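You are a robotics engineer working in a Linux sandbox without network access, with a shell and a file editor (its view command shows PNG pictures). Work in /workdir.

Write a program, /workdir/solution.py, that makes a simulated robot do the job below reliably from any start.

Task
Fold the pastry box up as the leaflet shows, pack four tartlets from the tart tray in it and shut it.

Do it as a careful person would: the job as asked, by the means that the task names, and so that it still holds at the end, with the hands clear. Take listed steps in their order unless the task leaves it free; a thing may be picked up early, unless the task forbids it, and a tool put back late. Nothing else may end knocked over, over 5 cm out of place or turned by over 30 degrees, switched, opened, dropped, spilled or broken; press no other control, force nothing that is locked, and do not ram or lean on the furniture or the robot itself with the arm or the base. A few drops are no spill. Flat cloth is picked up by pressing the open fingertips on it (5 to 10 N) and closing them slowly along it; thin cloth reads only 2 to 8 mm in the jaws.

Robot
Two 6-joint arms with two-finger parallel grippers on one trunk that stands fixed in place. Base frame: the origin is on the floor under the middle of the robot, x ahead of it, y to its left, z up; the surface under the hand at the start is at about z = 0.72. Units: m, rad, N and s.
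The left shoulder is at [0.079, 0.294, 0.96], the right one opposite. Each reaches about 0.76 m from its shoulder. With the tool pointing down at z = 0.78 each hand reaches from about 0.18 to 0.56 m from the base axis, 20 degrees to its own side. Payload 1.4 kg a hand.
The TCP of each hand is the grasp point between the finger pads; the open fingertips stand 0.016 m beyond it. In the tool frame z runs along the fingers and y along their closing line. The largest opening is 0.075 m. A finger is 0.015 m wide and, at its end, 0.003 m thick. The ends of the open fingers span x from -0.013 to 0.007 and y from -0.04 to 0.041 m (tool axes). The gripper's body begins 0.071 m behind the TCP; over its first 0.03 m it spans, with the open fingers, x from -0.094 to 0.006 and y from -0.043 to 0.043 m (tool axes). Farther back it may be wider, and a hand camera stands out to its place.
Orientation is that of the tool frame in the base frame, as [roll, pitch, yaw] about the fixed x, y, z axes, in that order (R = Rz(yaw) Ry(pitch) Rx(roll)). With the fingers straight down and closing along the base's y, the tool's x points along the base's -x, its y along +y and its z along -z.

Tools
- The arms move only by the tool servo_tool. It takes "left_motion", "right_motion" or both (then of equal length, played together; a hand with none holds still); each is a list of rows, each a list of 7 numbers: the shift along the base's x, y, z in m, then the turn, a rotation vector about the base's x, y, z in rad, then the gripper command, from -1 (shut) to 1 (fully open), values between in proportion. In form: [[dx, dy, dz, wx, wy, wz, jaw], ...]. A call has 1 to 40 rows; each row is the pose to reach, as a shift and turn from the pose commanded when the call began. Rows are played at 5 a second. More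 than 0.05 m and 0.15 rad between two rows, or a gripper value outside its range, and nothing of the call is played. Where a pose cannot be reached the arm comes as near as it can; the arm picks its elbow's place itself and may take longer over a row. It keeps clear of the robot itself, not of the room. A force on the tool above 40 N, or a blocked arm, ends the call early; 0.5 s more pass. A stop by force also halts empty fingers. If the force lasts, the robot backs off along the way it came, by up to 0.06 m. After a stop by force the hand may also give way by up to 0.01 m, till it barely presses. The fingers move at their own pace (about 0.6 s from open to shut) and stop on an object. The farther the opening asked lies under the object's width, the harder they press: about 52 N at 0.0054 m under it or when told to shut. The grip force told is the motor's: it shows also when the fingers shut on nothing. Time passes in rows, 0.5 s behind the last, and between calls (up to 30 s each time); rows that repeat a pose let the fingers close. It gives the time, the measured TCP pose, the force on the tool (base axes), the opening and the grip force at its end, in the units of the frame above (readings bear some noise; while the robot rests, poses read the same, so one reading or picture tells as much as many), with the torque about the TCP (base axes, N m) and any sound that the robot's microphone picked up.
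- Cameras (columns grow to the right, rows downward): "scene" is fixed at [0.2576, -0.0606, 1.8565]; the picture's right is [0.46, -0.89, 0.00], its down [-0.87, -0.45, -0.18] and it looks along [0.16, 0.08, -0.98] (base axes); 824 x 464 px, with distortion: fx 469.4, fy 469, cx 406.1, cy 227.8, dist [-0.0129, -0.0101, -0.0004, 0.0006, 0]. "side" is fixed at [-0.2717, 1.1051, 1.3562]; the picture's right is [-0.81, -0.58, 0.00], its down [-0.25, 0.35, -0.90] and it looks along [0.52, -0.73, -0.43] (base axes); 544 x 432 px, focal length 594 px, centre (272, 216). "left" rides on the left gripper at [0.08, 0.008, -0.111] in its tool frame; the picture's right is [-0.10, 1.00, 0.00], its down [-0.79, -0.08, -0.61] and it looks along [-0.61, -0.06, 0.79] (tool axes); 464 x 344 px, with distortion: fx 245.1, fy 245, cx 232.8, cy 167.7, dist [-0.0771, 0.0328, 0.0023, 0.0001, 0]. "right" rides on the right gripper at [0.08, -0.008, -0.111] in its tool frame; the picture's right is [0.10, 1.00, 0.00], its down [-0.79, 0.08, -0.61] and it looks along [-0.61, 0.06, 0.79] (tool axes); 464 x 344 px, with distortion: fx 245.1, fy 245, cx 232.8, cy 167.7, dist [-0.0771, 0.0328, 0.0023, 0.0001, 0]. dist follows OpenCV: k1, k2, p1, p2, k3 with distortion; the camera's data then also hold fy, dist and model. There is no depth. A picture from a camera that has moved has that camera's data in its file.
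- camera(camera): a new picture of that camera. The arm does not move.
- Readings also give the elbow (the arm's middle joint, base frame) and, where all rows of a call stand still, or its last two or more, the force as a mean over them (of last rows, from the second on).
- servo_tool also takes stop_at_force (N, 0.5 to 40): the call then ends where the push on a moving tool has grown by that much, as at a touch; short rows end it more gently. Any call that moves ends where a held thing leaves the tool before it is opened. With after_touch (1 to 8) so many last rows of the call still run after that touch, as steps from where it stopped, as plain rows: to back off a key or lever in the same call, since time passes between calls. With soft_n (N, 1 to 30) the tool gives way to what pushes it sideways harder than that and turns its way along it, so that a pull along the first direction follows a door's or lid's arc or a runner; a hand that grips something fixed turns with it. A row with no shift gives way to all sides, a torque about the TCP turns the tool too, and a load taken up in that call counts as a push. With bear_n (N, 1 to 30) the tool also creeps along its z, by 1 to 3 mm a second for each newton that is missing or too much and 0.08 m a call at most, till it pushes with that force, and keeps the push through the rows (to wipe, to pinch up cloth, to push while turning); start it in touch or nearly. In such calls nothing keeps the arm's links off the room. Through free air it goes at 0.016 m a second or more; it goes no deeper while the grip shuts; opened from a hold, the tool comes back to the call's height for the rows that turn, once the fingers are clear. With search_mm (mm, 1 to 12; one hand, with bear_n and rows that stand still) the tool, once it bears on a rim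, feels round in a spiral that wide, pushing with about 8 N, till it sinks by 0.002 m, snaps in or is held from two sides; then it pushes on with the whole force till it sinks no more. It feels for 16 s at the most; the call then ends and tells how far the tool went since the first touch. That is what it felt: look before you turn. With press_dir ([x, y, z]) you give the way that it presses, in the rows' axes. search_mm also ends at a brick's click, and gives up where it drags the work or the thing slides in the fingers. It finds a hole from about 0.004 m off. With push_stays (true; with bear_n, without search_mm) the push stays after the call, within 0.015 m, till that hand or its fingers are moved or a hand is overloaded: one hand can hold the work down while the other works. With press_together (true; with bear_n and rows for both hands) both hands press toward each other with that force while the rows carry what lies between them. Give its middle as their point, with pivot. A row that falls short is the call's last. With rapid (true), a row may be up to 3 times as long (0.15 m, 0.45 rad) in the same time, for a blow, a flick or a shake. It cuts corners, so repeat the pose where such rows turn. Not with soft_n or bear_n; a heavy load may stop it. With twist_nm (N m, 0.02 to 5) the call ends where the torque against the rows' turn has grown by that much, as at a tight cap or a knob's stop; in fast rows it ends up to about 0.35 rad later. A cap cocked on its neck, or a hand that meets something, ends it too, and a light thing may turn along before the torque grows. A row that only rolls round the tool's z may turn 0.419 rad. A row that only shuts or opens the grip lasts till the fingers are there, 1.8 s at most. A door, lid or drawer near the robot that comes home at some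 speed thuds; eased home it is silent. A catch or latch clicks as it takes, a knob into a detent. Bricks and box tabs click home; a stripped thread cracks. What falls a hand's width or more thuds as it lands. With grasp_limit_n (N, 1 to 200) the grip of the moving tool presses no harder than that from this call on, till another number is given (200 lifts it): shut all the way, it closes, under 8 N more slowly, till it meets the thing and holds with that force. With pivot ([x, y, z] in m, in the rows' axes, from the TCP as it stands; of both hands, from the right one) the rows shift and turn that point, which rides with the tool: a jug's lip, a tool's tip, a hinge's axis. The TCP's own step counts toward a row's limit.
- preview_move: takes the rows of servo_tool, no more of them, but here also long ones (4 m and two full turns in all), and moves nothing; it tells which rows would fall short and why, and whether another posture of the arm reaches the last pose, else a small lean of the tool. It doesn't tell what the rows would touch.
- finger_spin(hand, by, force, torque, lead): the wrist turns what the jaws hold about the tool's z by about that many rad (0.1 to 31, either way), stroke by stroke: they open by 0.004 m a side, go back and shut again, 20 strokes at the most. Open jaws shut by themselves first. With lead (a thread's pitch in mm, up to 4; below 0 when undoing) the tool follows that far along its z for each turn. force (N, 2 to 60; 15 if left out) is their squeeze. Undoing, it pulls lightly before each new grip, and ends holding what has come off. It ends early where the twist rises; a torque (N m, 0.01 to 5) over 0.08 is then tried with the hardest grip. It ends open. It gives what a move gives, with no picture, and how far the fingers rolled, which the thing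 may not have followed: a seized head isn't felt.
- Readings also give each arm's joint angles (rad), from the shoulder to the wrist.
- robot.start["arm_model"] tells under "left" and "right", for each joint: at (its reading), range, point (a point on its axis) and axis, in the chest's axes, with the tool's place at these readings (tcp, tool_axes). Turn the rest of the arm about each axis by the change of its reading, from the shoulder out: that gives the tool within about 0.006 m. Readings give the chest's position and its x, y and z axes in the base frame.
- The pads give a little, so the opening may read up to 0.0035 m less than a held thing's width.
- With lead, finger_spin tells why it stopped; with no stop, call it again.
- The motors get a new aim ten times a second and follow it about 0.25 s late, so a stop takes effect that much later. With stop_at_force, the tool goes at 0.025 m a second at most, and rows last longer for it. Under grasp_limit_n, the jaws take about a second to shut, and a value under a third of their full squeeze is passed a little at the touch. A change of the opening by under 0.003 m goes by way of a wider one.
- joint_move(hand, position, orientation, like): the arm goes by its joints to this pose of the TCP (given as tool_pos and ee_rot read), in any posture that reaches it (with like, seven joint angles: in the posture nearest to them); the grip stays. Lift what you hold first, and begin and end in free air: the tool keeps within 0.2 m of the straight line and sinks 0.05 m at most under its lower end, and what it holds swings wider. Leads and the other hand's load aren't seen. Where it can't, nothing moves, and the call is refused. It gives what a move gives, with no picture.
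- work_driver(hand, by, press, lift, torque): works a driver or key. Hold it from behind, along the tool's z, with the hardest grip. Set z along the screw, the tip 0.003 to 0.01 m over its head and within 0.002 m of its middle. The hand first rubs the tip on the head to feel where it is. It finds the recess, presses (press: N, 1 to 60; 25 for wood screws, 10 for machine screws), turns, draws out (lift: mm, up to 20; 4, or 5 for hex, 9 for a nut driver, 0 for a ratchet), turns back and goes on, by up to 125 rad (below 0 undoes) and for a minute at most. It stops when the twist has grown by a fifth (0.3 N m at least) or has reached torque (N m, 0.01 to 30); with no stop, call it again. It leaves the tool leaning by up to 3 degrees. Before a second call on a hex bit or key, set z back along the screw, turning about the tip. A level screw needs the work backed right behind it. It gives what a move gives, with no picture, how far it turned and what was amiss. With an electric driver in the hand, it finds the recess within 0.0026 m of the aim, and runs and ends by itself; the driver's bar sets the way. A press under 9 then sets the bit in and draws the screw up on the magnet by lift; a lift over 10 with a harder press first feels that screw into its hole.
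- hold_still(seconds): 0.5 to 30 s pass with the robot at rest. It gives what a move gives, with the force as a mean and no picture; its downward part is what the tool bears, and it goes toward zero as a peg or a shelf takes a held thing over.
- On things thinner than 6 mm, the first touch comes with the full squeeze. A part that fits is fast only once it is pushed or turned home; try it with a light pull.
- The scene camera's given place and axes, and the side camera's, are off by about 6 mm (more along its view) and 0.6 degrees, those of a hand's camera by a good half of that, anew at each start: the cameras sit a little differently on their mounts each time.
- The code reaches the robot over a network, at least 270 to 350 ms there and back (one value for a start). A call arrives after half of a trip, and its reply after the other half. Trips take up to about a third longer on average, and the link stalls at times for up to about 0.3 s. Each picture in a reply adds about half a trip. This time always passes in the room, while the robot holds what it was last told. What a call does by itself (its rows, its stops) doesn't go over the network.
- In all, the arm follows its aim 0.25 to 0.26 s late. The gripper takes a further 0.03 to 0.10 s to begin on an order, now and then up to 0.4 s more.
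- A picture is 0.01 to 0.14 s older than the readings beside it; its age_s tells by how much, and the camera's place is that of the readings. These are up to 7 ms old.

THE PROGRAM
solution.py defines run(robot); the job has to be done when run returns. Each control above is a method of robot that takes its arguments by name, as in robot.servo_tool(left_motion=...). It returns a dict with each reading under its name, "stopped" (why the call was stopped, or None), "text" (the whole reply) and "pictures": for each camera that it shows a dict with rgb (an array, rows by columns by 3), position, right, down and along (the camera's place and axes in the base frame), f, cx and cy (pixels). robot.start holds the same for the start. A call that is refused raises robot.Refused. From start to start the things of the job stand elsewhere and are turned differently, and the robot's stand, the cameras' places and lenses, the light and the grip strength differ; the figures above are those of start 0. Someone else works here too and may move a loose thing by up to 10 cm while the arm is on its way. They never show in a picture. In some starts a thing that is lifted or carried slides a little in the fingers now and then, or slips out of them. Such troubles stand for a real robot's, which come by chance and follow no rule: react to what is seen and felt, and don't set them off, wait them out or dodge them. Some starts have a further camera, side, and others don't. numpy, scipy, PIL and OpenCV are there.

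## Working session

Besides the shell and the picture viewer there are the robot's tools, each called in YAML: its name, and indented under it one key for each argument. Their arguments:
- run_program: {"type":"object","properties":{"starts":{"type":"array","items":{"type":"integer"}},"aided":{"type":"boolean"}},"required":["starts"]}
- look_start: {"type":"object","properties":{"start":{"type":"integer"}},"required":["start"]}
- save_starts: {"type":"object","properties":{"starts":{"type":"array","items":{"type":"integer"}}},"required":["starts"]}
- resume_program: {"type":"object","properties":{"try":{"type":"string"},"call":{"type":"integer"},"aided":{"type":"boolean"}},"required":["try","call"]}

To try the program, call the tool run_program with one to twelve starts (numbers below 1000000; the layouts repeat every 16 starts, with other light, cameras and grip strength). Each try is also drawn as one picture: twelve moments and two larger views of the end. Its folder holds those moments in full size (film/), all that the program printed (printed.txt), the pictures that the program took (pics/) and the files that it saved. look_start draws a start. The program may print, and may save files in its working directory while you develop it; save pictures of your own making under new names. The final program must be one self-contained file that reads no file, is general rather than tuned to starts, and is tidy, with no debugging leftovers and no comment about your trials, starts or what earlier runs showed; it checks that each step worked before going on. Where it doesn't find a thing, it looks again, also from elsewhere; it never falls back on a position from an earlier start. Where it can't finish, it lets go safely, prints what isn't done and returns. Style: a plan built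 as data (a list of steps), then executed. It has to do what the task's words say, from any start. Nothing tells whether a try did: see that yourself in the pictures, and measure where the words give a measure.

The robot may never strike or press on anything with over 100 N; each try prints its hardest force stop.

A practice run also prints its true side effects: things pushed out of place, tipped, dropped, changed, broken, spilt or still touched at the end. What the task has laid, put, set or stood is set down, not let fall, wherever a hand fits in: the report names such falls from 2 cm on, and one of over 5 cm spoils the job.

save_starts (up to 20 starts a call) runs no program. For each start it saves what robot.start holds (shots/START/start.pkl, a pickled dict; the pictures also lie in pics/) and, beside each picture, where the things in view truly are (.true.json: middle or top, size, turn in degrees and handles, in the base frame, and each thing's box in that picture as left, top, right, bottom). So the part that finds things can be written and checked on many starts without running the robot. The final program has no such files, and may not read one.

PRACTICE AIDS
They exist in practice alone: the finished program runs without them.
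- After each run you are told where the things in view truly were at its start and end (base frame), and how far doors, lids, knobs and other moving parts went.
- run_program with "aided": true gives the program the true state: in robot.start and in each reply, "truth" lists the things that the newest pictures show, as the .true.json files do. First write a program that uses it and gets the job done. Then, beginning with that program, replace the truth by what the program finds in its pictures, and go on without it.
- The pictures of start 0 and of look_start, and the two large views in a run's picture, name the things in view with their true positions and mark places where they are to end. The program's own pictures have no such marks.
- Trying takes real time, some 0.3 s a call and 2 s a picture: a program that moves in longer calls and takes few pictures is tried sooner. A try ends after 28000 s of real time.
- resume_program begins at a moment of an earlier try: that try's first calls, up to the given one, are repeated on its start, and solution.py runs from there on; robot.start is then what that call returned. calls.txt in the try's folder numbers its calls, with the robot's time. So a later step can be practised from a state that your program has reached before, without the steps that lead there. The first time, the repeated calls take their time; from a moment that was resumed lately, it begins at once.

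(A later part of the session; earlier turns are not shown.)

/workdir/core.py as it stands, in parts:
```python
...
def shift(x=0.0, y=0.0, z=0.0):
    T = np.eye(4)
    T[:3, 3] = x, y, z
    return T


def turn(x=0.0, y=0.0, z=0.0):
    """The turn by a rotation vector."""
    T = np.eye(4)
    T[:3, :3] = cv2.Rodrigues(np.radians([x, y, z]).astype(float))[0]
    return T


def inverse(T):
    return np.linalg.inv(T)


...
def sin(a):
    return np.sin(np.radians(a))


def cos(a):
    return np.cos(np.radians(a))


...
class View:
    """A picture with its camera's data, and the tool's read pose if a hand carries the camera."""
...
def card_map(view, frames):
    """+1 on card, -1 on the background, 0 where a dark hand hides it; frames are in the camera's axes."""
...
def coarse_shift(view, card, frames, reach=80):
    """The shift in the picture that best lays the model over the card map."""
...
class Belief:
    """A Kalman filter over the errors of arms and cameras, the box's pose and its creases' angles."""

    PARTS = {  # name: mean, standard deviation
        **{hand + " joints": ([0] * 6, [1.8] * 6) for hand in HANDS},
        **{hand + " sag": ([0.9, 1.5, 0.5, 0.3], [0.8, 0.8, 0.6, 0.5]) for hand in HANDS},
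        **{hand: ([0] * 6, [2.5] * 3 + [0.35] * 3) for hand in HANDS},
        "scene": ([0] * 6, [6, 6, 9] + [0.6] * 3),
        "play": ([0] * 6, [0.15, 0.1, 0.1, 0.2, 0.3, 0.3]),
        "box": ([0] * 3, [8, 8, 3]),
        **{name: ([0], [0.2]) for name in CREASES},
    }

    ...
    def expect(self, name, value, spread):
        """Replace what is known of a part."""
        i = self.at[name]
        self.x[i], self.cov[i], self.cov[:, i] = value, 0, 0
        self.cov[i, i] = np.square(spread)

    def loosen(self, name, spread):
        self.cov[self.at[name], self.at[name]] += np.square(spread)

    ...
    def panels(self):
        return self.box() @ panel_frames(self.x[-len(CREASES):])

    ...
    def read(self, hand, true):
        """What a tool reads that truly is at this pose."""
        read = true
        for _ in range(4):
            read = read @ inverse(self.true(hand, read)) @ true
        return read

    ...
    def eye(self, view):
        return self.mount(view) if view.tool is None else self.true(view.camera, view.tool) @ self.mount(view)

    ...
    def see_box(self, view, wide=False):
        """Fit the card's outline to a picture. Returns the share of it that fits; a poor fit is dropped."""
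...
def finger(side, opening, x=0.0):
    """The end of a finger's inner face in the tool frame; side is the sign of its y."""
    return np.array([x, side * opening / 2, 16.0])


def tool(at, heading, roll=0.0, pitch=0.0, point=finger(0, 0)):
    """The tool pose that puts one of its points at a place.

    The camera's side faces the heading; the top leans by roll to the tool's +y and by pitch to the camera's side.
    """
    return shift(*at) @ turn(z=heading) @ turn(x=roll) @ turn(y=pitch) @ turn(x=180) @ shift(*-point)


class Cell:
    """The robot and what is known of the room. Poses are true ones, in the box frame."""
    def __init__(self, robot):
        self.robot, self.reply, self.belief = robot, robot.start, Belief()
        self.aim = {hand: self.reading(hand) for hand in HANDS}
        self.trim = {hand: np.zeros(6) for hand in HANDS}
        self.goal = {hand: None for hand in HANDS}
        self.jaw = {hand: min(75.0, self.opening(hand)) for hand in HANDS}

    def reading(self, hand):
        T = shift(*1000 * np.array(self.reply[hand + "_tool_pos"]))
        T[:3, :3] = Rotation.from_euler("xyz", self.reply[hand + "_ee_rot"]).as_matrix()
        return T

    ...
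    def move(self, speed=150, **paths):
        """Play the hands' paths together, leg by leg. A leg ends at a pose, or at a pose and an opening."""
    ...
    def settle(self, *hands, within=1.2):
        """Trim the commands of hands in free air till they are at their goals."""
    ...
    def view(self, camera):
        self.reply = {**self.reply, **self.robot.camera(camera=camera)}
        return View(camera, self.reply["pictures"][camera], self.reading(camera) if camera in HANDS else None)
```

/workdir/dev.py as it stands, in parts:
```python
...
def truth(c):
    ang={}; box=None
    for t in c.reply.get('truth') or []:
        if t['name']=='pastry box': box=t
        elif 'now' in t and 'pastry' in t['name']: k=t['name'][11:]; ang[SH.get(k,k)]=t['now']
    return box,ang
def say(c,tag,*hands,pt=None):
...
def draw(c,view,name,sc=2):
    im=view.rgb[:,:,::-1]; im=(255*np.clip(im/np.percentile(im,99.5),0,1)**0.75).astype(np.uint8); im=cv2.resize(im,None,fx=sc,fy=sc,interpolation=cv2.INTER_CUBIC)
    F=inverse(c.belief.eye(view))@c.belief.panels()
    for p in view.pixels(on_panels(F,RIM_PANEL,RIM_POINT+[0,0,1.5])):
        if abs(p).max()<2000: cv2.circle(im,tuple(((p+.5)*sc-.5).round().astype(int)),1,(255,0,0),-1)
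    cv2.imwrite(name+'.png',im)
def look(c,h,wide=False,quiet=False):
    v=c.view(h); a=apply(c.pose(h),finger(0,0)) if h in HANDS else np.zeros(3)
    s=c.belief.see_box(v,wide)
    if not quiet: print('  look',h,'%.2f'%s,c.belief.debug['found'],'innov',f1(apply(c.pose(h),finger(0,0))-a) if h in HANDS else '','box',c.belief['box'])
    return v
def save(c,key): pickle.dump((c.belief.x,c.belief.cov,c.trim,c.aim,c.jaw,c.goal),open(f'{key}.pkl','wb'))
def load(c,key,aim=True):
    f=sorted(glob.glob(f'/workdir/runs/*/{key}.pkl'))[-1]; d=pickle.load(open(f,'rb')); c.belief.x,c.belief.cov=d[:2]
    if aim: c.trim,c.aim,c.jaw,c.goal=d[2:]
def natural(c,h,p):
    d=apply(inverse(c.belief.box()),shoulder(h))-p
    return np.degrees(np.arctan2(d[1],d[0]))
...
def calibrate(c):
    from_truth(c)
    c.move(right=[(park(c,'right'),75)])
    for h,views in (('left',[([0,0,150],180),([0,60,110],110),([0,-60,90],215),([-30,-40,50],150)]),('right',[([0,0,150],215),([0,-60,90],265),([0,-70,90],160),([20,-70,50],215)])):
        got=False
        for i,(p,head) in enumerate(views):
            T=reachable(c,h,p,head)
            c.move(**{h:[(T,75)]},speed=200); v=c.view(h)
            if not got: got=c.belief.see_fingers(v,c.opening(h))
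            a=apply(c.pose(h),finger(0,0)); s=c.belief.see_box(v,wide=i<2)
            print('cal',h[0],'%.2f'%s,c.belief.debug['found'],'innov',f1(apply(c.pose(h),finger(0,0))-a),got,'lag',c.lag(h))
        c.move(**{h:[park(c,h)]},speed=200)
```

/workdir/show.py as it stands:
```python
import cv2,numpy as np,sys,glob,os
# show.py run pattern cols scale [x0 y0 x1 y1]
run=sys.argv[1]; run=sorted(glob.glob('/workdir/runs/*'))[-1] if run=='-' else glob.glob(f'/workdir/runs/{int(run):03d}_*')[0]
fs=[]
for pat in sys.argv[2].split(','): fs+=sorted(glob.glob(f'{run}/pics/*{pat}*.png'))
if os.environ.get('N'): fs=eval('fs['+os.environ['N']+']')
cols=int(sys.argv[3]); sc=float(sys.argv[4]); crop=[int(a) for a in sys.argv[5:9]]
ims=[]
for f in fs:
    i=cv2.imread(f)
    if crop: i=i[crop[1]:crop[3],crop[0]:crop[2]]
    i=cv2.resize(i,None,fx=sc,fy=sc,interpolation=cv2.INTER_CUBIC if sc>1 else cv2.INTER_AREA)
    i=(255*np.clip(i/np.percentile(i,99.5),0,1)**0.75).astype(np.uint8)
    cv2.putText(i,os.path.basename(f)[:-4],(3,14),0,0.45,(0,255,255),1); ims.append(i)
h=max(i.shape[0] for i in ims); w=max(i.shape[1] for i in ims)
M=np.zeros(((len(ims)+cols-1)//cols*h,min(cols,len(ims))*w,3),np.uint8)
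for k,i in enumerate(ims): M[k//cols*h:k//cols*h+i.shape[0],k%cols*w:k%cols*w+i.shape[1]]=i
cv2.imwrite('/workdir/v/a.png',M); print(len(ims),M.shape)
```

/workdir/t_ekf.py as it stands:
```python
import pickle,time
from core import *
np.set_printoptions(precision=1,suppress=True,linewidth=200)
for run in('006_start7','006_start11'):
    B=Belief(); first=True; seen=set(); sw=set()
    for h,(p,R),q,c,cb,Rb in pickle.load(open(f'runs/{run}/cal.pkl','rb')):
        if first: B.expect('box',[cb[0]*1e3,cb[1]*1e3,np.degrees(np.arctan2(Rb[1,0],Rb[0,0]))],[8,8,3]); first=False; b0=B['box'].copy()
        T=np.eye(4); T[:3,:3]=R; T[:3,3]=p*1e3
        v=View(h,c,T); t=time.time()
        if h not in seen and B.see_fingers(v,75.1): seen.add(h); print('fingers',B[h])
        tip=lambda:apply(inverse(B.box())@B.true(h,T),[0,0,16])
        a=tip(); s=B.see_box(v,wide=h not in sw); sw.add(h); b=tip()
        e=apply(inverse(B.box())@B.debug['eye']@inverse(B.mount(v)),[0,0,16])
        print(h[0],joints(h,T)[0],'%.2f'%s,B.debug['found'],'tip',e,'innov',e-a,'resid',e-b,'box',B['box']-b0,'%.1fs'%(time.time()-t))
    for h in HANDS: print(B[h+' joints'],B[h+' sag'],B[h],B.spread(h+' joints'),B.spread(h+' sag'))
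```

run_program:
  starts: [9]
  aided: true

```text
start 9: the program ran to its end; ended at 88 s after 44 calls; force stops 0; side effects: none; picture: runs/029_start9/film.png
truly, at the start (base frame, m): pastry box middle [0.423, 0.003, 0.721], turned 8.0 degrees; tartlet middle [0.617, -0.223, 0.733], turned 126.0 degrees; pastry box inside top [0.423, 0.005, 0.723], turned 8.0 degrees; tartlet middle [0.541, -0.232, 0.733], turned 149.0 degrees; tartlet middle [0.689, -0.198, 0.733], turned 103.0 degrees; tartlet middle [0.468, -0.257, 0.733], turned 172.0 degrees; pastry box left front ear middle [0.338, -0.115, 0.721], turned to 0.0 degrees (shut 90.0, open 0.0); pastry box left side middle [0.324, -0.01, 0.721], turned to 0.0 degrees (shut 90.0, open 0.0); pastry box left back ear middle [0.31, 0.094, 0.721], turned to 0.0 degrees (shut 90.0, open 0.0); pastry box inner wall middle [0.443, -0.144, 0.721], turned to 0.0 degrees (shut 90.0, open 0.0); pastry box wall top middle [0.44, -0.123, 0.721], turned to 0.0 degrees (shut 90.0, open 0.0); pastry box front wall middle [0.437, -0.101, 0.721], turned to -0.0 degrees (shut 90.0, open 0.0); pastry box back wall middle [0.409, 0.108, 0.721], turned to -0.0 degrees (shut 90.0, open 0.0); pastry box left lid wing middle [0.305, 0.197, 0.721], turned to 0.0 degrees (shut 90.0, open 0.0); pastry box lid middle [0.395, 0.207, 0.721], turned to 0.0 degrees (shut 90.0, open 0.0); tart tray middle [0.579, -0.227, 0.724], turned 103.0 degrees
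truly, at the end (base frame, m): pastry box middle [0.423, 0.003, 0.722], turned 8.0 degrees; tartlet middle [0.617, -0.223, 0.733], turned 126.0 degrees; pastry box inside top [0.423, 0.005, 0.723], turned 8.0 degrees; tartlet middle [0.541, -0.232, 0.733], turned 149.0 degrees; tartlet middle [0.689, -0.198, 0.733], turned 103.0 degrees; tartlet middle [0.468, -0.257, 0.733], turned 172.0 degrees; pastry box lid flap middle [0.383, 0.302, 0.722], turned to 0.0 degrees (shut 90.0, open 0.0); pastry box left lid wing middle [0.305, 0.197, 0.721], turned to 0.0 degrees (shut 90.0, open 0.0); pastry box lid middle [0.395, 0.207, 0.721], turned to 0.0 degrees (shut 90.0, open 0.0); pastry box left front ear middle [0.338, -0.115, 0.722], turned to 0.0 degrees (shut 90.0, open 0.0); pastry box inner wall middle [0.443, -0.144, 0.722], turned to -0.0 degrees (shut 90.0, open 0.0); hopper lid middle [0.46, -0.507, 0.736], turned -90.0 degrees; pastry box wall top middle [0.44, -0.123, 0.722], turned to -0.0 degrees (shut 90.0, open 0.0); pastry box right lid wing middle [0.485, 0.222, 0.722], turned to 0.0 degrees (shut 90.0, open 0.0); pastry box front wall middle [0.437, -0.101, 0.722], turned to 0.0 degrees (shut 90.0, open 0.0); pump valve middle [0.37, -0.607, 0.73], turned -90.0 degrees
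truly, parts that move: pastry box left front ear turns from 90 (shut) to 0 (open) degrees: 0 at the start, 0 to 0 on the way, 0 at the end; pastry box left side turns from 90 (shut) to 0 (open) degrees: 0 at the start, 0 to 0 on the way, 0 at the end; pastry box left back ear turns from 90 (shut) to 0 (open) degrees: 0 at the start, 0 to 0 on the way, 0 at the end; pastry box inner wall turns from 90 (shut) to 0 (open) degrees: 0 at the start, 0 to 0 on the way, -0 at the end; pastry box wall top turns from 90 (shut) to 0 (open) degrees: 0 at the start, 0 to 0 on the way, -0 at the end; pastry box front wall turns from 90 (shut) to 0 (open) degrees: -0 at the start, -0 to -0 on the way, 0 at the end; pastry box back wall turns from 90 (shut) to 0 (open) degrees: -0 at the start, -0 to -0 on the way, -0 at the end; pastry box left lid wing turns from 90 (shut) to 0 (open) degrees: 0 at the start, 0 to 0 on the way, 0 at the end
['arm_model', 'chest axes', 'chest position', 'left_contact_force', 'left_ee_rot', 'left_elbow', 'left_ft_torque', 'left_grip_force', 'left_gripper_width', 'left_joint angles', 'left_tool_pos', 'pictures', 'right_contact_force', 'right_ee_rot', 'right_elbow', 'right_ft_torque', 'right_grip_force', 'right_gripper_width', 'right_joint angles', 'right_tool_pos', 'stopped', 'text', 'time_s', 'truth']
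cal l 0.92 146 innov 10.0 0.2 9.1 True lag [ -9.4   0.3 -11.6   0.7   2.4  -2. ]
cal l 0.97 148 innov -0.7 -2.7 -0.0 True lag [ 2.   2.2  3.2 -0.7 -0.8 -0.6]
cal l 0.92 108 innov -0.2 1.6 0.6 True lag [ 1.1 -2.2  3.3 -0.5 -0.7 -0.1]
cal l 0.93 109 innov 0.3 0.5 -0.1 True lag [ 0.9 -2.2  3.6 -0.4 -0.4 -0.3]
cal r 0.89 170 innov 8.3 2.5 14.2 True lag [ -7.4  -3.3 -16.   -0.7   2.4  -0.8]
cal r 0.86 101 innov -2.4 1.5 1.3 True lag [ 4.1 -2.6 -4.2 -0.2 -0.3 -0.1]
cal r 0.89 121 innov -1.2 0.6 -0.1 True lag [ 3.8 -0.7  2.8  0.3 -0.4 -0.4]
cal r 0.81 127 innov 0.4 -0.2 0.3 True lag [ 0.1  0.4 -2.3 -0.1  0.   0.3]
cal | box 6 1 1 y1 t0   
['pictures', 'stopped', 'taken', 'text', 'truth']
above | l -127.9 0.4 12.0 F 0 1 1 w0.0 g43 | box 6 1 1 y1 t0   
z0 | l -127.2 0.1 0.6 F 0 -0 0 w0.0 g43 | box 6 1 1 y1 t0   
z-4 | l -127.3 -0.2 -0.0 F -0 1 3 w0.0 g43 | box 6 1 1 y1 t0   
z-10 | l -127.1 -0.1 -0.4 F -1 3 6 w0.0 g43 | box 6 1 1 y1 t0   
above | l -126.9 39.9 11.2 F -0 -1 0 w0.0 g44 | box 6 1 1 y1 t0   
z0 | l -126.5 39.8 0.6 F -0 2 1 w0.0 g43 | box 6 1 1 y1 t0   
z-4 | l -128.0 39.5 -3.8 F 1 0 2 w0.0 g43 | box 6 1 1 y1 t0   
z-10 | l -126.6 39.7 -9.4 F 0 0 1 w0.0 g43 | box 6 1 1 y1 t0   
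above | r 0.2 -60.3 11.9 F -0 1 0 w0.0 g42 | box 6 1 1 y1 t0   
z0 | r 0.5 -59.6 5.3 F 1 -0 5 w0.0 g43 | box 6 1 1 y1 t0   
z-4 | r 0.8 -59.9 5.3 F -3 0 4 w0.0 g42 | box 6 1 1 y1 t0   
z-10 | r 0.8 -59.8 5.0 F -2 -2 5 w0.0 g43 | box 6 1 1 y1 t0   
above | l 1.0 199.9 12.4 F 1 1 -1 w0.0 g43 | box 6 1 1 y1 t0   
z0 | l -0.6 200.1 1.1 F -2 1 2 w0.0 g43 | box 6 1 2 y1 t0   
z-4 | l 0.1 200.2 0.9 F -1 2 4 w0.0 g43 | box 6 1 1 y1 t0   
z-10 | l 0.1 200.2 0.5 F -1 1 7 w0.0 g43 | box 6 1 1 y1 t0
```

```bash
cd /workdir; sed -i 's/s=B.see_box(v,wide=h not in sw); sw.add(h)/s=B.see_box(v,wide=True)/' t_ekf.py; python3 t_ekf.py | tail -10; python3 - <<'EOF'
import pickle,cv2
from core import *
ims=[]
for h,(p,R),q,c,cb,Rb in pickle.load(open(f'runs/006_start11/cal.pkl','rb'))[12:18]:
    ims.append(c['rgb'][:,:,::-1])
cv2.imwrite('v/a.png',np.vstack([np.hstack(ims[:3]),np.hstack(ims[3:])]))
EOF
```

```text
r [53.1 63.9 29.5 88.4 89.9 12.1] 0.88 191 tip [  6.6  16.2 148.6] innov [ 7.9 28.7 14.7] resid [0.1 0.3 0. ] box [-5.6  7.2  1.4] 0.7s
r [47.4 51.4 72.8 56.  89.9  6.5] 0.00 5 tip [ 13.  -43.3  63.4] innov [-0.6 -0.6 -0.2] resid [-0.6 -0.6 -0.2] box [-5.6  7.2  1.4] 0.3s
r [ 50.1  42.   81.1  57.2  90.  -50.5] 0.88 152 tip [ -1.  -79.4  93. ] innov [-14.4 -12.4  -8.2] resid [-2.  -1.1 -1.8] box [-5.2  7.3  1.6] 0.7s
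r [ 50.3  37.4  89.3  37.4 109.  -48. ] 0.72 137 tip [-4.4  1.2 96.1] innov [-1.7  0.1 -1.7] resid [-0.6 -0.3 -0.9] box [-6.   6.3  1.4] 0.6s
r [ 51.7  48.1  86.6  29.7  77.1 -51. ] 0.51 49 tip [ 67.9 -56.   46.4] innov [-1.2 -0.4 -1.8] resid [-0.8  0.1 -0.6] box [-5.7  6.6  1.5] 0.7s
r [45.1 45.6 69.8 64.8 89.7 33.9] 0.90 137 tip [ -4.9 -50.9 111.9] innov [-6.3 -1.2 -2.5] resid [-1.8 -1.1 -1.1] box [-5.9  6.1  1.5] 0.6s
r [42.7 38.6 81.9 60.1 89.9 81.5] 0.93 130 tip [ -4.5 -49.9 112.8] innov [-1.3  0.4 -0. ] resid [-0.3 -0.2  0.2] box [-5.9  5.9  1.5] 0.8s
r [52.9 61.  33.6 85.  90.  12.2] 0.83 194 tip [ -2.8  10.5 144.6] innov [-3.4 -3.7 -5.3] resid [-1.8 -1.7 -2. ] box [-4.8  7.4  1.7] 0.6s
[ 2.2 -0.5 -0.3  1.7 -0.6 -0.5] [0.4 1.2 0.6 0.2] [-1.2 -1.9 -1.4 -0.2  0.   0. ] [0.4 0.6 0.8 0.4 0.3 0.5] [0.4 0.6 0.4 0.4]
[ 2.1 -0.4  1.8 -4.9 -0.5  3.8] [-0.9  1.8  0.7  0.4] [-0.5  0.8  4.  -0.3  0.1  0.3] [0.3 0.8 1.  0.5 0.3 0.5] [0.5 0.7 0.5 0.4]
```

View /workdir/v/a.png

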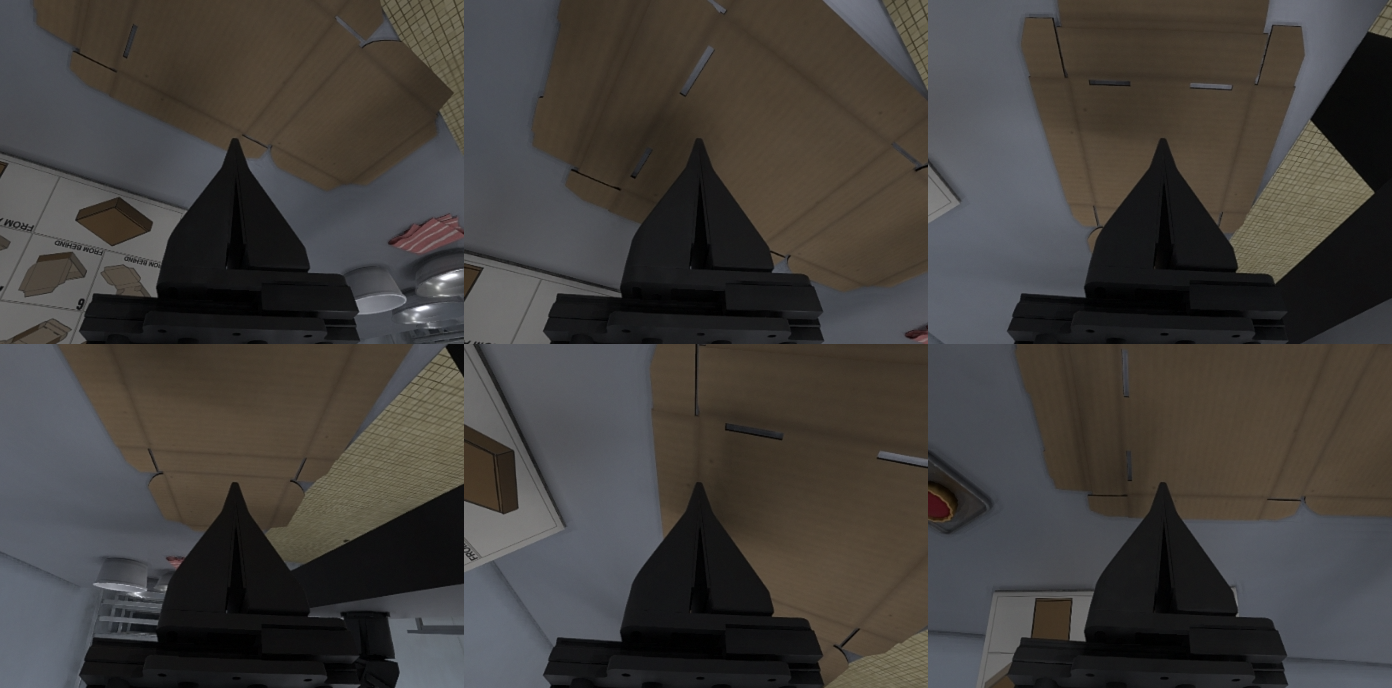

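```bash
cd /workdir; cat > t3.py <<'EOF'
import pickle,time
from dev import *
class C: pass
c=C(); B=c.belief=Belief(); first=True
for i,(h,(p,R),q,pic,cb,Rb) in enumerate(pickle.load(open(f'runs/006_start11/cal.pkl','rb'))):
    if first: B.expect('box',[cb[0]*1e3,cb[1]*1e3,np.degrees(np.arctan2(Rb[1,0],Rb[0,0]))],[8,8,3]); first=False
    T=np.eye(4); T[:3,:3]=R; T[:3,3]=p*1e3
    v=View(h,pic,T)
    if i==13:
        draw(c,v,'v/b'); F=inverse(B.eye(v))@B.panels(); card=card_map(v,F); print(coarse_shift(v,card,F)); cv2.imwrite('v/c.png',cv2.resize((card*127+128).astype(np.uint8),None,fx=2,fy=2)); break
    B.see_box(v,wide=i in(0,12))
cv2.imwrite('v/a.png',np.hstack([cv2.imread('v/b.png'),cv2.imread('v/c.png')]))
EOF
python3 t3.py
```

```text
[ 8 40]
```

View /workdir/v/a.png

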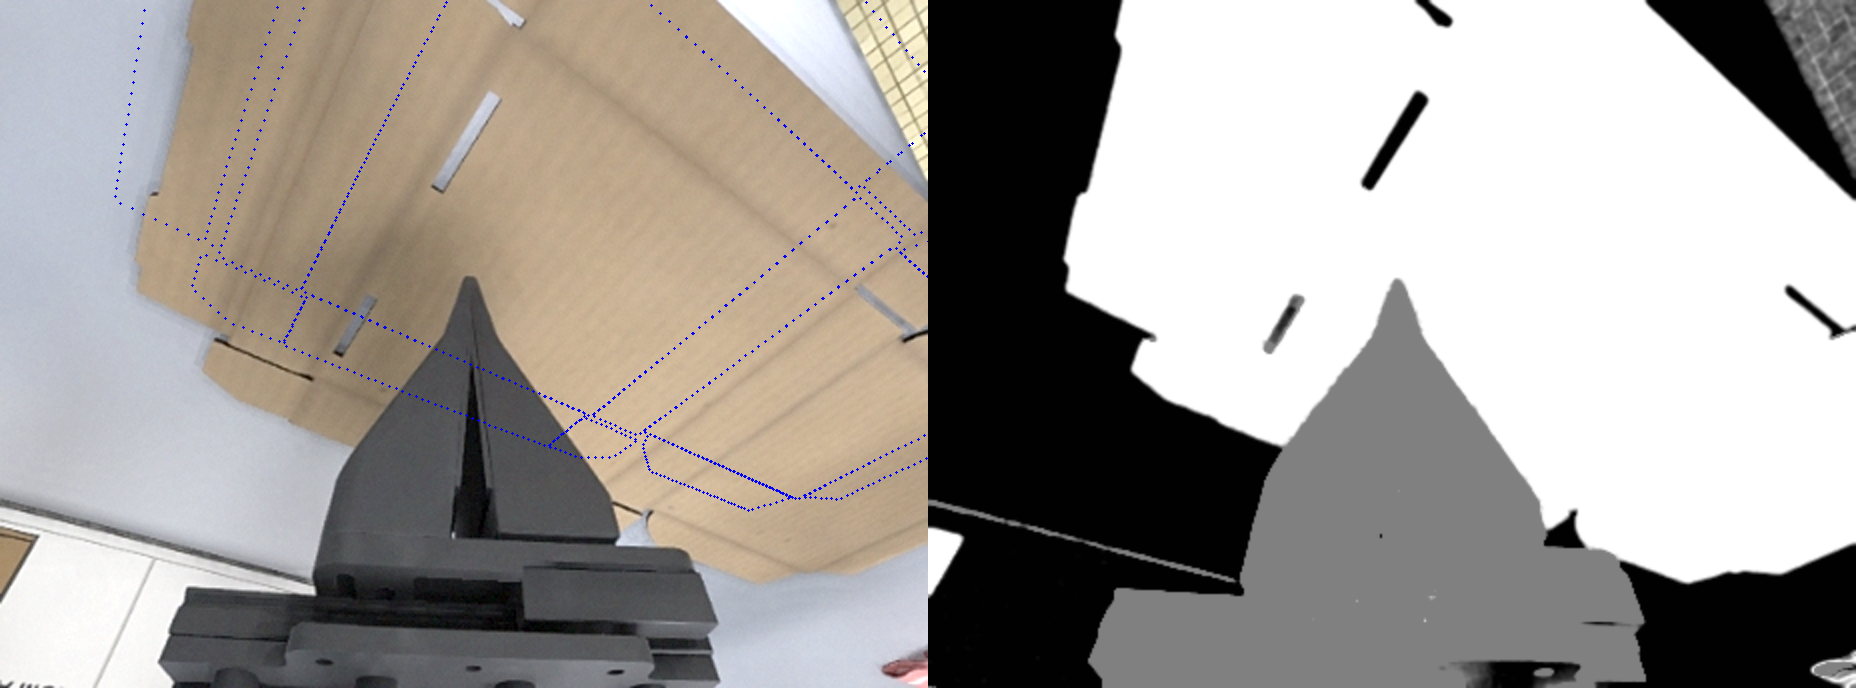

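```bash
cd /workdir; timeout 500 python3 t_cal.py
```

```text
[ 0.1   0.22 60.62  0.1   0.21 53.59  0.1   0.22 60.02  0.1   0.22 62.11  0.11  0.23 72.27  0.11  0.23 84.01  0.11  0.24 72.31]
0 [1.  1.4 1.3 1.5 1.2 0.6 1.  0.7 1.1 0.6 1.3 0.8 0.8 0.7 0.5 1.1 1.1 1.6 0.6 0.7 0.9]
     [ 0.9  0.4  0.  -0.2 -1.  -2. ] [ 2.8  0.7 -0.3] [-0.7 -0.7 -0. ] [-0. -0. -0.  0. -0.  0.]
     [ 0.9  0.6 -0.1 -0.2 -1.8 -2.7] [-4.  -2.2 -1.4] [-0.3 -0.1 -0. ] [0. 0. 0. 0. 0. 0.]
1 [0.9 0.9 0.7 0.9 1.1 0.6 0.7 0.6 1.1 0.9 0.5 0.7 0.6 0.9 0.5 0.7 1.  1.2 0.6 0.7 0.9]
     [ 0.7 -2.3  0.4 -1.4 -0.6 -1.9] [3.1 3.1 0.6] [-0.2 -0.8 -0. ] [ 1.6  1.8 -0.  -0.   0.   0. ]
     [ 1.   0.4 -0.5 -0.7 -1.6 -2.7] [-4.7 -0.6 -1.6] [0.  0.1 0. ] [-0.2  1.   0.   0.   0.   0. ]
2 [0.9 1.  0.7 1.  1.  0.6 0.7 0.6 1.1 0.9 0.5 0.7 0.6 0.7 0.5 0.5 0.6 0.9 0.5 0.6 0.9]
     [ 0.7 -1.9  0.2 -1.3 -0.6 -1.9] [2.9 3.1 0.6] [-0.2 -0.8 -0. ] [ 1.4  1.6 -0.2 -0.1 -0.   0.1]
     [ 0.5  0.8 -1.5 -0.2 -1.5 -3.1] [-3.9 -0.3 -1.4] [ 0.1 -0.   0.1] [-0.1  1.2  0.5 -0.4  0.2  0.7]
[ 0.17  0.26 56.38  0.17  0.25 62.06  0.17  0.26 63.99  0.16  0.25 59.38  0.15  0.22 59.7   0.15  0.21 68.81  0.15  0.22 64.42]
0 [ 0.7  1.   1.   1.5  0.7  0.7  0.6  0.6  0.7  0.9  0.8  0.8 13.1 11.6  1.5  1.   1.4  1.   1.4  2.8]
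     [ 3.5  0.2  0.8  1.9 -0.9 -0.4] [ 2.9 -1.2 -1.3] [ 0.  -0.4  0. ] [ 0. -0.  0.  0.  0.  0.]
     [ 3.3 -1.4  2.5 -4.8 -2.   3.8] [0.3 0.8 5.2] [-0.2 -0.3  0.2] [0. 0. 0. 0. 0. 0.]
1 [ 0.7  1.   0.8  1.   1.   0.6  0.5  0.5  0.7  0.8  0.5  0.9 13.8  7.6  4.2  1.3  3.   1.3  2.4  2.7]
     [ 2.5 -0.1  0.2  1.3 -0.8 -0.3] [ 3.4 -0.7 -2.3] [ 0.1 -0.5  0. ] [ 0.2  1.3  0.  -0.   0.  -0. ]
     [ 3.9 -7.8 14.5 -7.5 -3.   3.3] [3.9 1.2 8.9] [-0.9 -0.3  2.1] [ 3.6 -7.1  0.   0.   0.   0. ]
2 [ 0.8  1.1  0.8  0.9  0.6  0.6  0.6  0.7  0.9  0.8  0.7  0.9 13.   5.6  4.1  1.   5.4  1.7  1.7  3.5]
     [ 3.7 -0.2 -0.6  1.6 -0.8 -0.3] [ 2.8 -1.1 -0.4] [ 0.  -0.4  0. ] [ 0.3  1.6 -0.5 -0.4 -0.1 -0.1]
     [ 0.6 -7.9  8.1 -1.2 -2.1  3.1] [ 5.8  0.2 31.8] [-0.1 -0.4  0. ] [ 4.8 -7.6  2.9 -4.1 -0.1 -0.6]
```

```bash
cd /workdir; python3 - <<'EOF'
s=open('core.py').read()
s=s.replace("([0] * 6, [1.8] * 6)","([0] * 6, [2, 1.5, 2, 2.5, 2, 2.5])")
s=s.replace('''        self.reply = {**self.reply, **self.robot.camera(camera=camera)}
        return View(camera, self.reply["pictures"][camera], self.reading(camera) if camera in HANDS else None)
''','''        """A new picture, taken at rest."""
        for _ in range(3):
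            self.reply = {**self.reply, **self.robot.camera(camera=camera)}
            view = View(camera, self.reply["pictures"][camera])
            if camera in HANDS:
                view.tool = view.pose @ inverse(self.mounts[camera])
            if view.tool is None or np.linalg.norm((view.tool - self.reading(camera))[:3, 3]) < 1.5:
                break
            self.reply = self.robot.hold_still(seconds=0.5)
        return view
''')
s=s.replace('''        self.trim = {hand: np.zeros(6) for hand in HANDS}
''','''        self.mounts = {hand: inverse(self.aim[hand]) @ View(hand, robot.start["pictures"][hand]).pose
                       for hand in HANDS if hand in robot.start["pictures"]}
        self.trim = {hand: np.zeros(6) for hand in HANDS}
''')
open('core.py','w').write(s)
s=open('dev.py').read()
s=s.replace("c.trim,c.aim,c.jaw,c.goal),open","c.mounts,c.trim,c.aim,c.jaw,c.goal),open").replace("c.belief.x,c.belief.cov=d[:2]","c.belief.x,c.belief.cov,c.mounts=d[:3]").replace("=d[2:]","=d[3:]")
s=s.replace("c.move(**{h:[(T,75)]},speed=200); v","c.move(**{h:[(T,75),T,T]},speed=200); v")
s+='''
def leaning(c,h,p,heading,lean,point=finger(0,0)):
    a=natural(c,h,np.array(p,float))
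    return shift(*p)@turn(-lean*sin(a),lean*cos(a),0)@tool([0,0,0],heading,point=point)
'''
open('dev.py','w').write(s)
EOF
cat > solution.py <<'EOF'
import sys; sys.path.insert(0,'/workdir')
from dev import *
def run(robot):
    c=Cell(robot)
    calibrate(c); save(c,'cal6'); say(c,'cal')
    Bp=lambda z,x=-40:leaning(c,'right',[x,-60,z],225,25)
    c.move(right=[(Bp(60),0),Bp(12)]); c.settle('right'); c.move(right=[Bp(-35)],speed=60); say(c,'hold','right')
    w=50; pt=finger(-1,w)
    for phi,push in ((10,12),(10,25),(20,25),(10,40)):
        A=lambda x,z:tool([x,50,z],90,-phi,point=pt)
        c.move(left=[(A(-128,50),w),A(-128,25)]); 
        c.belief.loosen('box',[2,2,1]); look(c,'left')
        c.move(left=[A(-126,10)]); c.settle('left')
        c.move(left=[A(-126,-5)],speed=40); say(c,f'phi{phi} push{push} down','left',pt=pt)
        c.move(left=[A(-118.5+push,-5)],speed=40); say(c,'in','left',pt=pt)
        for z in (2,6,10,16,24):
            c.move(left=[A(-118.5+push+max(0,z-8)*0.4,z)],speed=20); say(c,f'up{z}','left',pt=pt)
        a=truth(c)[1].get('LS',0)
        c.move(left=[A(-135,24)],speed=60); say(c,'off','left',pt=pt)
        if a>15: break
    c.view('side')
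EOF
```

```text
(no output)
```

run_program:
  starts: [6]
  aided: true

```text
start 6: the program ran to its end; ended at 137 s after 94 calls; force stops 0; side effects: tart box is still touched; picture: runs/030_start6/film.png
truly, at the start (base frame, m): pastry box middle [0.465, 0.142, 0.721], turned -3.0 degrees; tartlet middle [0.422, -0.109, 0.733], turned -98.0 degrees; pastry box inside top [0.465, 0.144, 0.723], turned -3.0 degrees; tartlet middle [0.499, -0.111, 0.733], turned -75.0 degrees; tartlet middle [0.649, -0.132, 0.733], turned -29.0 degrees; tartlet middle [0.573, -0.13, 0.733], turned -52.0 degrees; pastry box left front ear middle [0.359, 0.042, 0.721], turned to 0.0 degrees (shut 90.0, open 0.0); pastry box left side middle [0.365, 0.148, 0.721], turned to 0.0 degrees (shut 90.0, open 0.0); pastry box inner wall middle [0.456, -0.006, 0.721], turned to 0.0 degrees (shut 90.0, open 0.0); pastry box wall top middle [0.457, 0.015, 0.721], turned to 0.0 degrees (shut 90.0, open 0.0); pastry box left back ear middle [0.371, 0.252, 0.721], turned to 0.0 degrees (shut 90.0, open 0.0); tart tray middle [0.536, -0.12, 0.724], turned -98.0 degrees; pastry box front wall middle [0.459, 0.037, 0.721], turned to -0.0 degrees (shut 90.0, open 0.0); pastry box back wall middle [0.47, 0.247, 0.721], turned to -0.0 degrees (shut 90.0, open 0.0); hopper lid middle [0.46, -0.407, 0.736], turned -90.0 degrees; pastry box right front ear middle [0.558, 0.031, 0.721], turned to 0.0 degrees (shut 90.0, open 0.0)
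truly, at the end (base frame, m): pastry box middle [0.484, 0.159, 0.721], turned -3.0 degrees; tartlet middle [0.422, -0.109, 0.733], turned -98.0 degrees; pastry box inside top [0.484, 0.161, 0.723], turned -3.0 degrees; tartlet middle [0.499, -0.111, 0.733], turned -75.0 degrees; tartlet middle [0.649, -0.132, 0.733], turned -29.0 degrees; tartlet middle [0.573, -0.13, 0.733], turned -52.0 degrees; pastry box left side middle [0.384, 0.164, 0.722], turned to 0.1 degrees (shut 90.0, open 0.0); pastry box front wall middle [0.479, 0.054, 0.722], turned to 0.0 degrees (shut 90.0, open 0.0); pastry box left front ear middle [0.379, 0.058, 0.722], turned to 0.0 degrees (shut 90.0, open 0.0); pastry box left back ear middle [0.389, 0.268, 0.722], turned to 0.1 degrees (shut 90.0, open 0.0); pastry box wall top middle [0.478, 0.032, 0.722], turned to -0.0 degrees (shut 90.0, open 0.0); pastry box inner wall middle [0.477, 0.011, 0.722], turned to -0.0 degrees (shut 90.0, open 0.0); pastry box back wall middle [0.488, 0.265, 0.721], turned to 0.0 degrees (shut 90.0, open 0.0); pastry box right front ear middle [0.578, 0.049, 0.722], turned to 0.0 degrees (shut 90.0, open 0.0); pastry box right side middle [0.584, 0.155, 0.722], turned to 0.2 degrees (shut 90.0, open 0.0); pastry box left lid wing middle [0.402, 0.371, 0.722], turned to 0.1 degrees (shut 90.0, open 0.0)
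truly, parts that move: pastry box left front ear turns from 90 (shut) to 0 (open) degrees: 0 at the start, 0 to 0 on the way, 0 at the end; pastry box left side turns from 90 (shut) to 0 (open) degrees: 0 at the start, 0 to 0.1 on the way, 0.1 at the end; pastry box inner wall turns from 90 (shut) to 0 (open) degrees: 0 at the start, 0 to 0 on the way, -0 at the end; pastry box wall top turns from 90 (shut) to 0 (open) degrees: 0 at the start, 0 to 0 on the way, -0 at the end; pastry box left back ear turns from 90 (shut) to 0 (open) degrees: 0 at the start, 0 to 0.1 on the way, 0.1 at the end; pastry box front wall turns from 90 (shut) to 0 (open) degrees: -0 at the start, -0 to -0 on the way, 0 at the end; pastry box back wall turns from 90 (shut) to 0 (open) degrees: -0 at the start, -0 to -0 on the way, 0 at the end; pastry box right front ear turns from 90 (shut) to 0 (open) degrees: 0 at the start, 0 to 0 on the way, 0 at the end
 can: row 1 (row 1: the arm would meet the other arm; short by 0.004 m and 0.0 rad) the left forearm leant o
off | l -132.3 49.3 19.8 F 0 -0 -2 w50.1 | box 16 1 1 y-1 t0   the left forearm leant on something, up to 4 N
  look left 0.92 127 innov -0.3 -2.8 -0.2 box [461.8 158.1  -1.6]
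phi20 push25 down | l -124.9 49.2 0.5 F -4 0 10 w50.1 | box 17 -2 1 y-1 t0   
in | l -122.7 52.4 -0.3 F -9 -1 13 w50.4 | box 17 -2 1 y-1 t0   
up2 | l -122.6 52.1 0.5 F -7 -1 8 w50.4 | box 17 -2 1 y-1 t0   
up6 | l -116.0 55.9 2.4 F -1 1 1 w49.9 | box 18 -1 1 y-1 t0   
up10 | l -114.1 57.4 3.2 F -2 1 -1 w50.1 | box 19 -1 1 y-1 t0   
up16 | l -113.5 59.0 5.9 F -3 1 -3 w49.8 | box 19 -1 1 y-1 t0   
up24 | l -112.7 61.5 11.2 F -0 1 -5 w50.0 | box 20 0 1 y-1 t0   
off | l -135.1 50.9 24.6 F 2 -2 -0 w50.0 | box 21 1 1 y-1 t0   
  look left 0.92 130 innov -4.5 -2.8 0.1 box [466.2 161.3  -1.4]
phi10 push40 down | l -131.7 51.8 11.0 F -3 2 2 w50.0 | box 17 -2 1 y-2 t0   left hand out of reach, approached as far as the arm can: row 1 (row 1: the arm would meet the other arm; short by 0.005 m and 0.0 rad) the left forearm leant o
in | l -131.6 51.8 11.0 F -2 1 1 w50.0 | box 17 -2 1 y-2 t0   left hand out of reach, approached as far as the arm can: row 1 (row 1: the arm would meet the other arm; short by 0.008 m and 0.0 rad) the left forearm leant o
up2 | l -131.6 51.8 11.0 F -2 1 1 w50.0 | box 17 -2 1 y-2 t0   left hand out of reach, approached as far as the arm can: row 1 (row 1: the arm would meet the other arm; short by 0.004 m and 0.0 rad) the left forearm leant o
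up6 | l -131.6 51.8 11.0 F -2 1 1 w50.0 | box 17 -2 1 y-2 t0   left hand out of reach, approached as far as the arm can: row 1 (row 1: the arm would meet the other arm; short by 0.004 m and 0.0 rad) the left forearm leant o
up10 | l -131.5 51.7 11.0 F -2 1 0 w50.0 | box 17 -2 1 y-2 t0   left hand out of reach, approached as far as the arm can: row 1 (row 1: the arm would meet the other arm; short by 0.004 m and 0.0 rad)
up16 | l -131.5 51.7 11.0 F -2 1 1 w50.0 | box 17 -2 1 y-2 t0   left hand out of reach, approached as far as the arm can: row 1 (row 1: the arm would meet the other arm; short by 0.004 m and 0.0 rad)
up24 | l -131.5 51.7 11.0 F -2 1 -0 w50.0 | box 17 -2 1 y-2 t0   left hand out of reach, approached as far as the arm can: row 1 (row 1: the arm would meet the other arm; short by 0.004 m and 0.0 rad)
off | l -131.7 51.0 20.6 F 2 -1 -1 w50.0 | box 18 -2 1 y-2 t0   the left forearm leant on something, up to 5 N
```

```bash
cd /workdir; cut -c1-150 runs/030_start6/printed.txt | head -32; python3 show.py 30 side 1 2
```

```text
cal l 0.91 159 innov 0.5 7.0 6.1 True lag [-1.9 -6.1 -8.1 -0.2  0.6 -0.3]
cal l 0.85 159 innov 0.6 -2.8 1.2 True lag [ 1.7  3.3  1.5 -0.4 -0.8 -0.1]
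cal l 0.82 140 innov 2.0 2.4 0.7 True lag [-0.3 -3.9  3.4 -0.5 -1.3  0.1]
cal l 0.90 114 innov 3.4 0.6 0.1 True lag [-2.3 -1.8  2.8 -0.6 -1.3 -0.3]
cal r 0.99 150 innov 2.8 18.2 21.3 True lag [ -4.5 -17.3 -23.4  -3.6   3.7   0.2]
cal r 0.95 194 innov -8.8 0.4 3.4 True lag [ 8.1 -3.1 -7.7  0.   0.5  1. ]
cal r 0.88 133 innov -1.7 -0.9 0.3 True lag [ 3.3  1.5  4.3  0.2 -0.3 -0.2]
cal r 0.91 110 innov 0.1 0.4 0.3 True lag [-1.2  0.7 -3.3 -0.2  0.1  0.3]
cal | box 8 -6 1 y-1 t0   
hold | r -28.7 -47.1 3.9 F -5 -5 12 w0.0 g45 | box 18 6 1 y-1 t0   
  look left 0.85 123 innov -9.2 -0.1 -3.0 box [459.2 153.3  -1.9]
phi10 push12 down | l -130.9 51.0 11.4 F -2 1 1 w50.1 | box 17 1 1 y-1 t0   left hand out of reach, approached as far as the arm can: row 1 (row 1: th
in | l -130.9 51.0 11.4 F -2 2 0 w50.1 | box 17 1 1 y-1 t0   left hand out of reach, approached as far as the arm can: row 1 (row 1: the arm would mee
up2 | l -130.8 51.0 11.4 F -2 1 1 w50.1 | box 17 1 1 y-1 t0   left hand out of reach, approached as far as the arm can: row 1 (row 1: the arm would me
up6 | l -130.8 51.0 11.4 F -2 2 2 w50.1 | box 17 1 1 y-1 t0   left hand out of reach, approached as far as the arm can: row 1 (row 1: the arm would me
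up10 | l -130.8 51.0 11.4 F -2 1 0 w50.1 | box 17 1 1 y-1 t0   left hand out of reach, approached as far as the arm can: row 1 (row 1: the arm would m
up16 | l -130.7 51.1 11.3 F -2 2 1 w50.1 | box 17 1 1 y-1 t0   left hand out of reach, approached as far as the arm can: row 1 (row 1: the arm would m
up24 | l -130.7 51.1 11.3 F -1 2 1 w50.1 | box 17 1 1 y-1 t0   left hand out of reach, approached as far as the arm can: row 1 (row 1: the arm would m
off | l -131.7 50.3 20.1 F 1 -0 -1 w50.1 | box 17 1 1 y-1 t0   
  look left 0.76 121 innov -3.2 -1.7 -0.4 box [462.  155.9  -1.5]
phi10 push25 down | l -130.4 50.1 19.0 F -2 0 1 w50.1 | box 16 -0 1 y-1 t0   left hand out of reach, approached as far as the arm can: row 1 (row 1: t
in | l -130.3 50.1 19.0 F -2 1 0 w50.1 | box 16 -0 1 y-1 t0   left hand out of reach, approached as far as the arm can: row 1 (row 1: the arm would me
up2 | l -130.3 50.1 18.9 F -2 1 1 w50.1 | box 16 -0 1 y-1 t0   left hand out of reach, approached as far as the arm can: row 1 (row 1: the arm would m
up6 | l -130.3 50.1 18.9 F -2 1 1 w50.1 | box 16 -0 1 y-1 t0   left hand out of reach, approached as far as the arm can: row 1 (row 1: the arm would m
up10 | l -130.3 50.1 18.9 F -1 1 1 w50.1 | box 16 1 1 y-1 t0   left hand out of reach, approached as far as the arm can: row 1 (row 1: the arm would m
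up16 | l -130.3 50.1 18.9 F -2 -0 1 w50.1 | box 16 1 1 y-1 t0   left hand out of reach, approached as far as the arm can: row 1 (row 1: the arm would 
up24 | l -130.2 50.1 18.9 F -2 1 1 w50.1 | box 16 1 1 y-1 t0   left hand out of reach, approached as far as the arm can: row 1 (row 1: the arm would m
off | l -132.3 49.3 19.8 F 0 -0 -2 w50.1 | box 16 1 1 y-1 t0   the left forearm leant on something, up to 4 N
  look left 0.92 127 innov -0.3 -2.8 -0.2 box [461.8 158.1  -1.6]
phi20 push25 down | l -124.9 49.2 0.5 F -4 0 10 w50.1 | box 17 -2 1 y-1 t0   
in | l -122.7 52.4 -0.3 F -9 -1 13 w50.4 | box 17 -2 1 y-1 t0   
up2 | l -122.6 52.1 0.5 F -7 -1 8 w50.4 | box 17 -2 1 y-1 t0   
2 (1728, 1088, 3)
```

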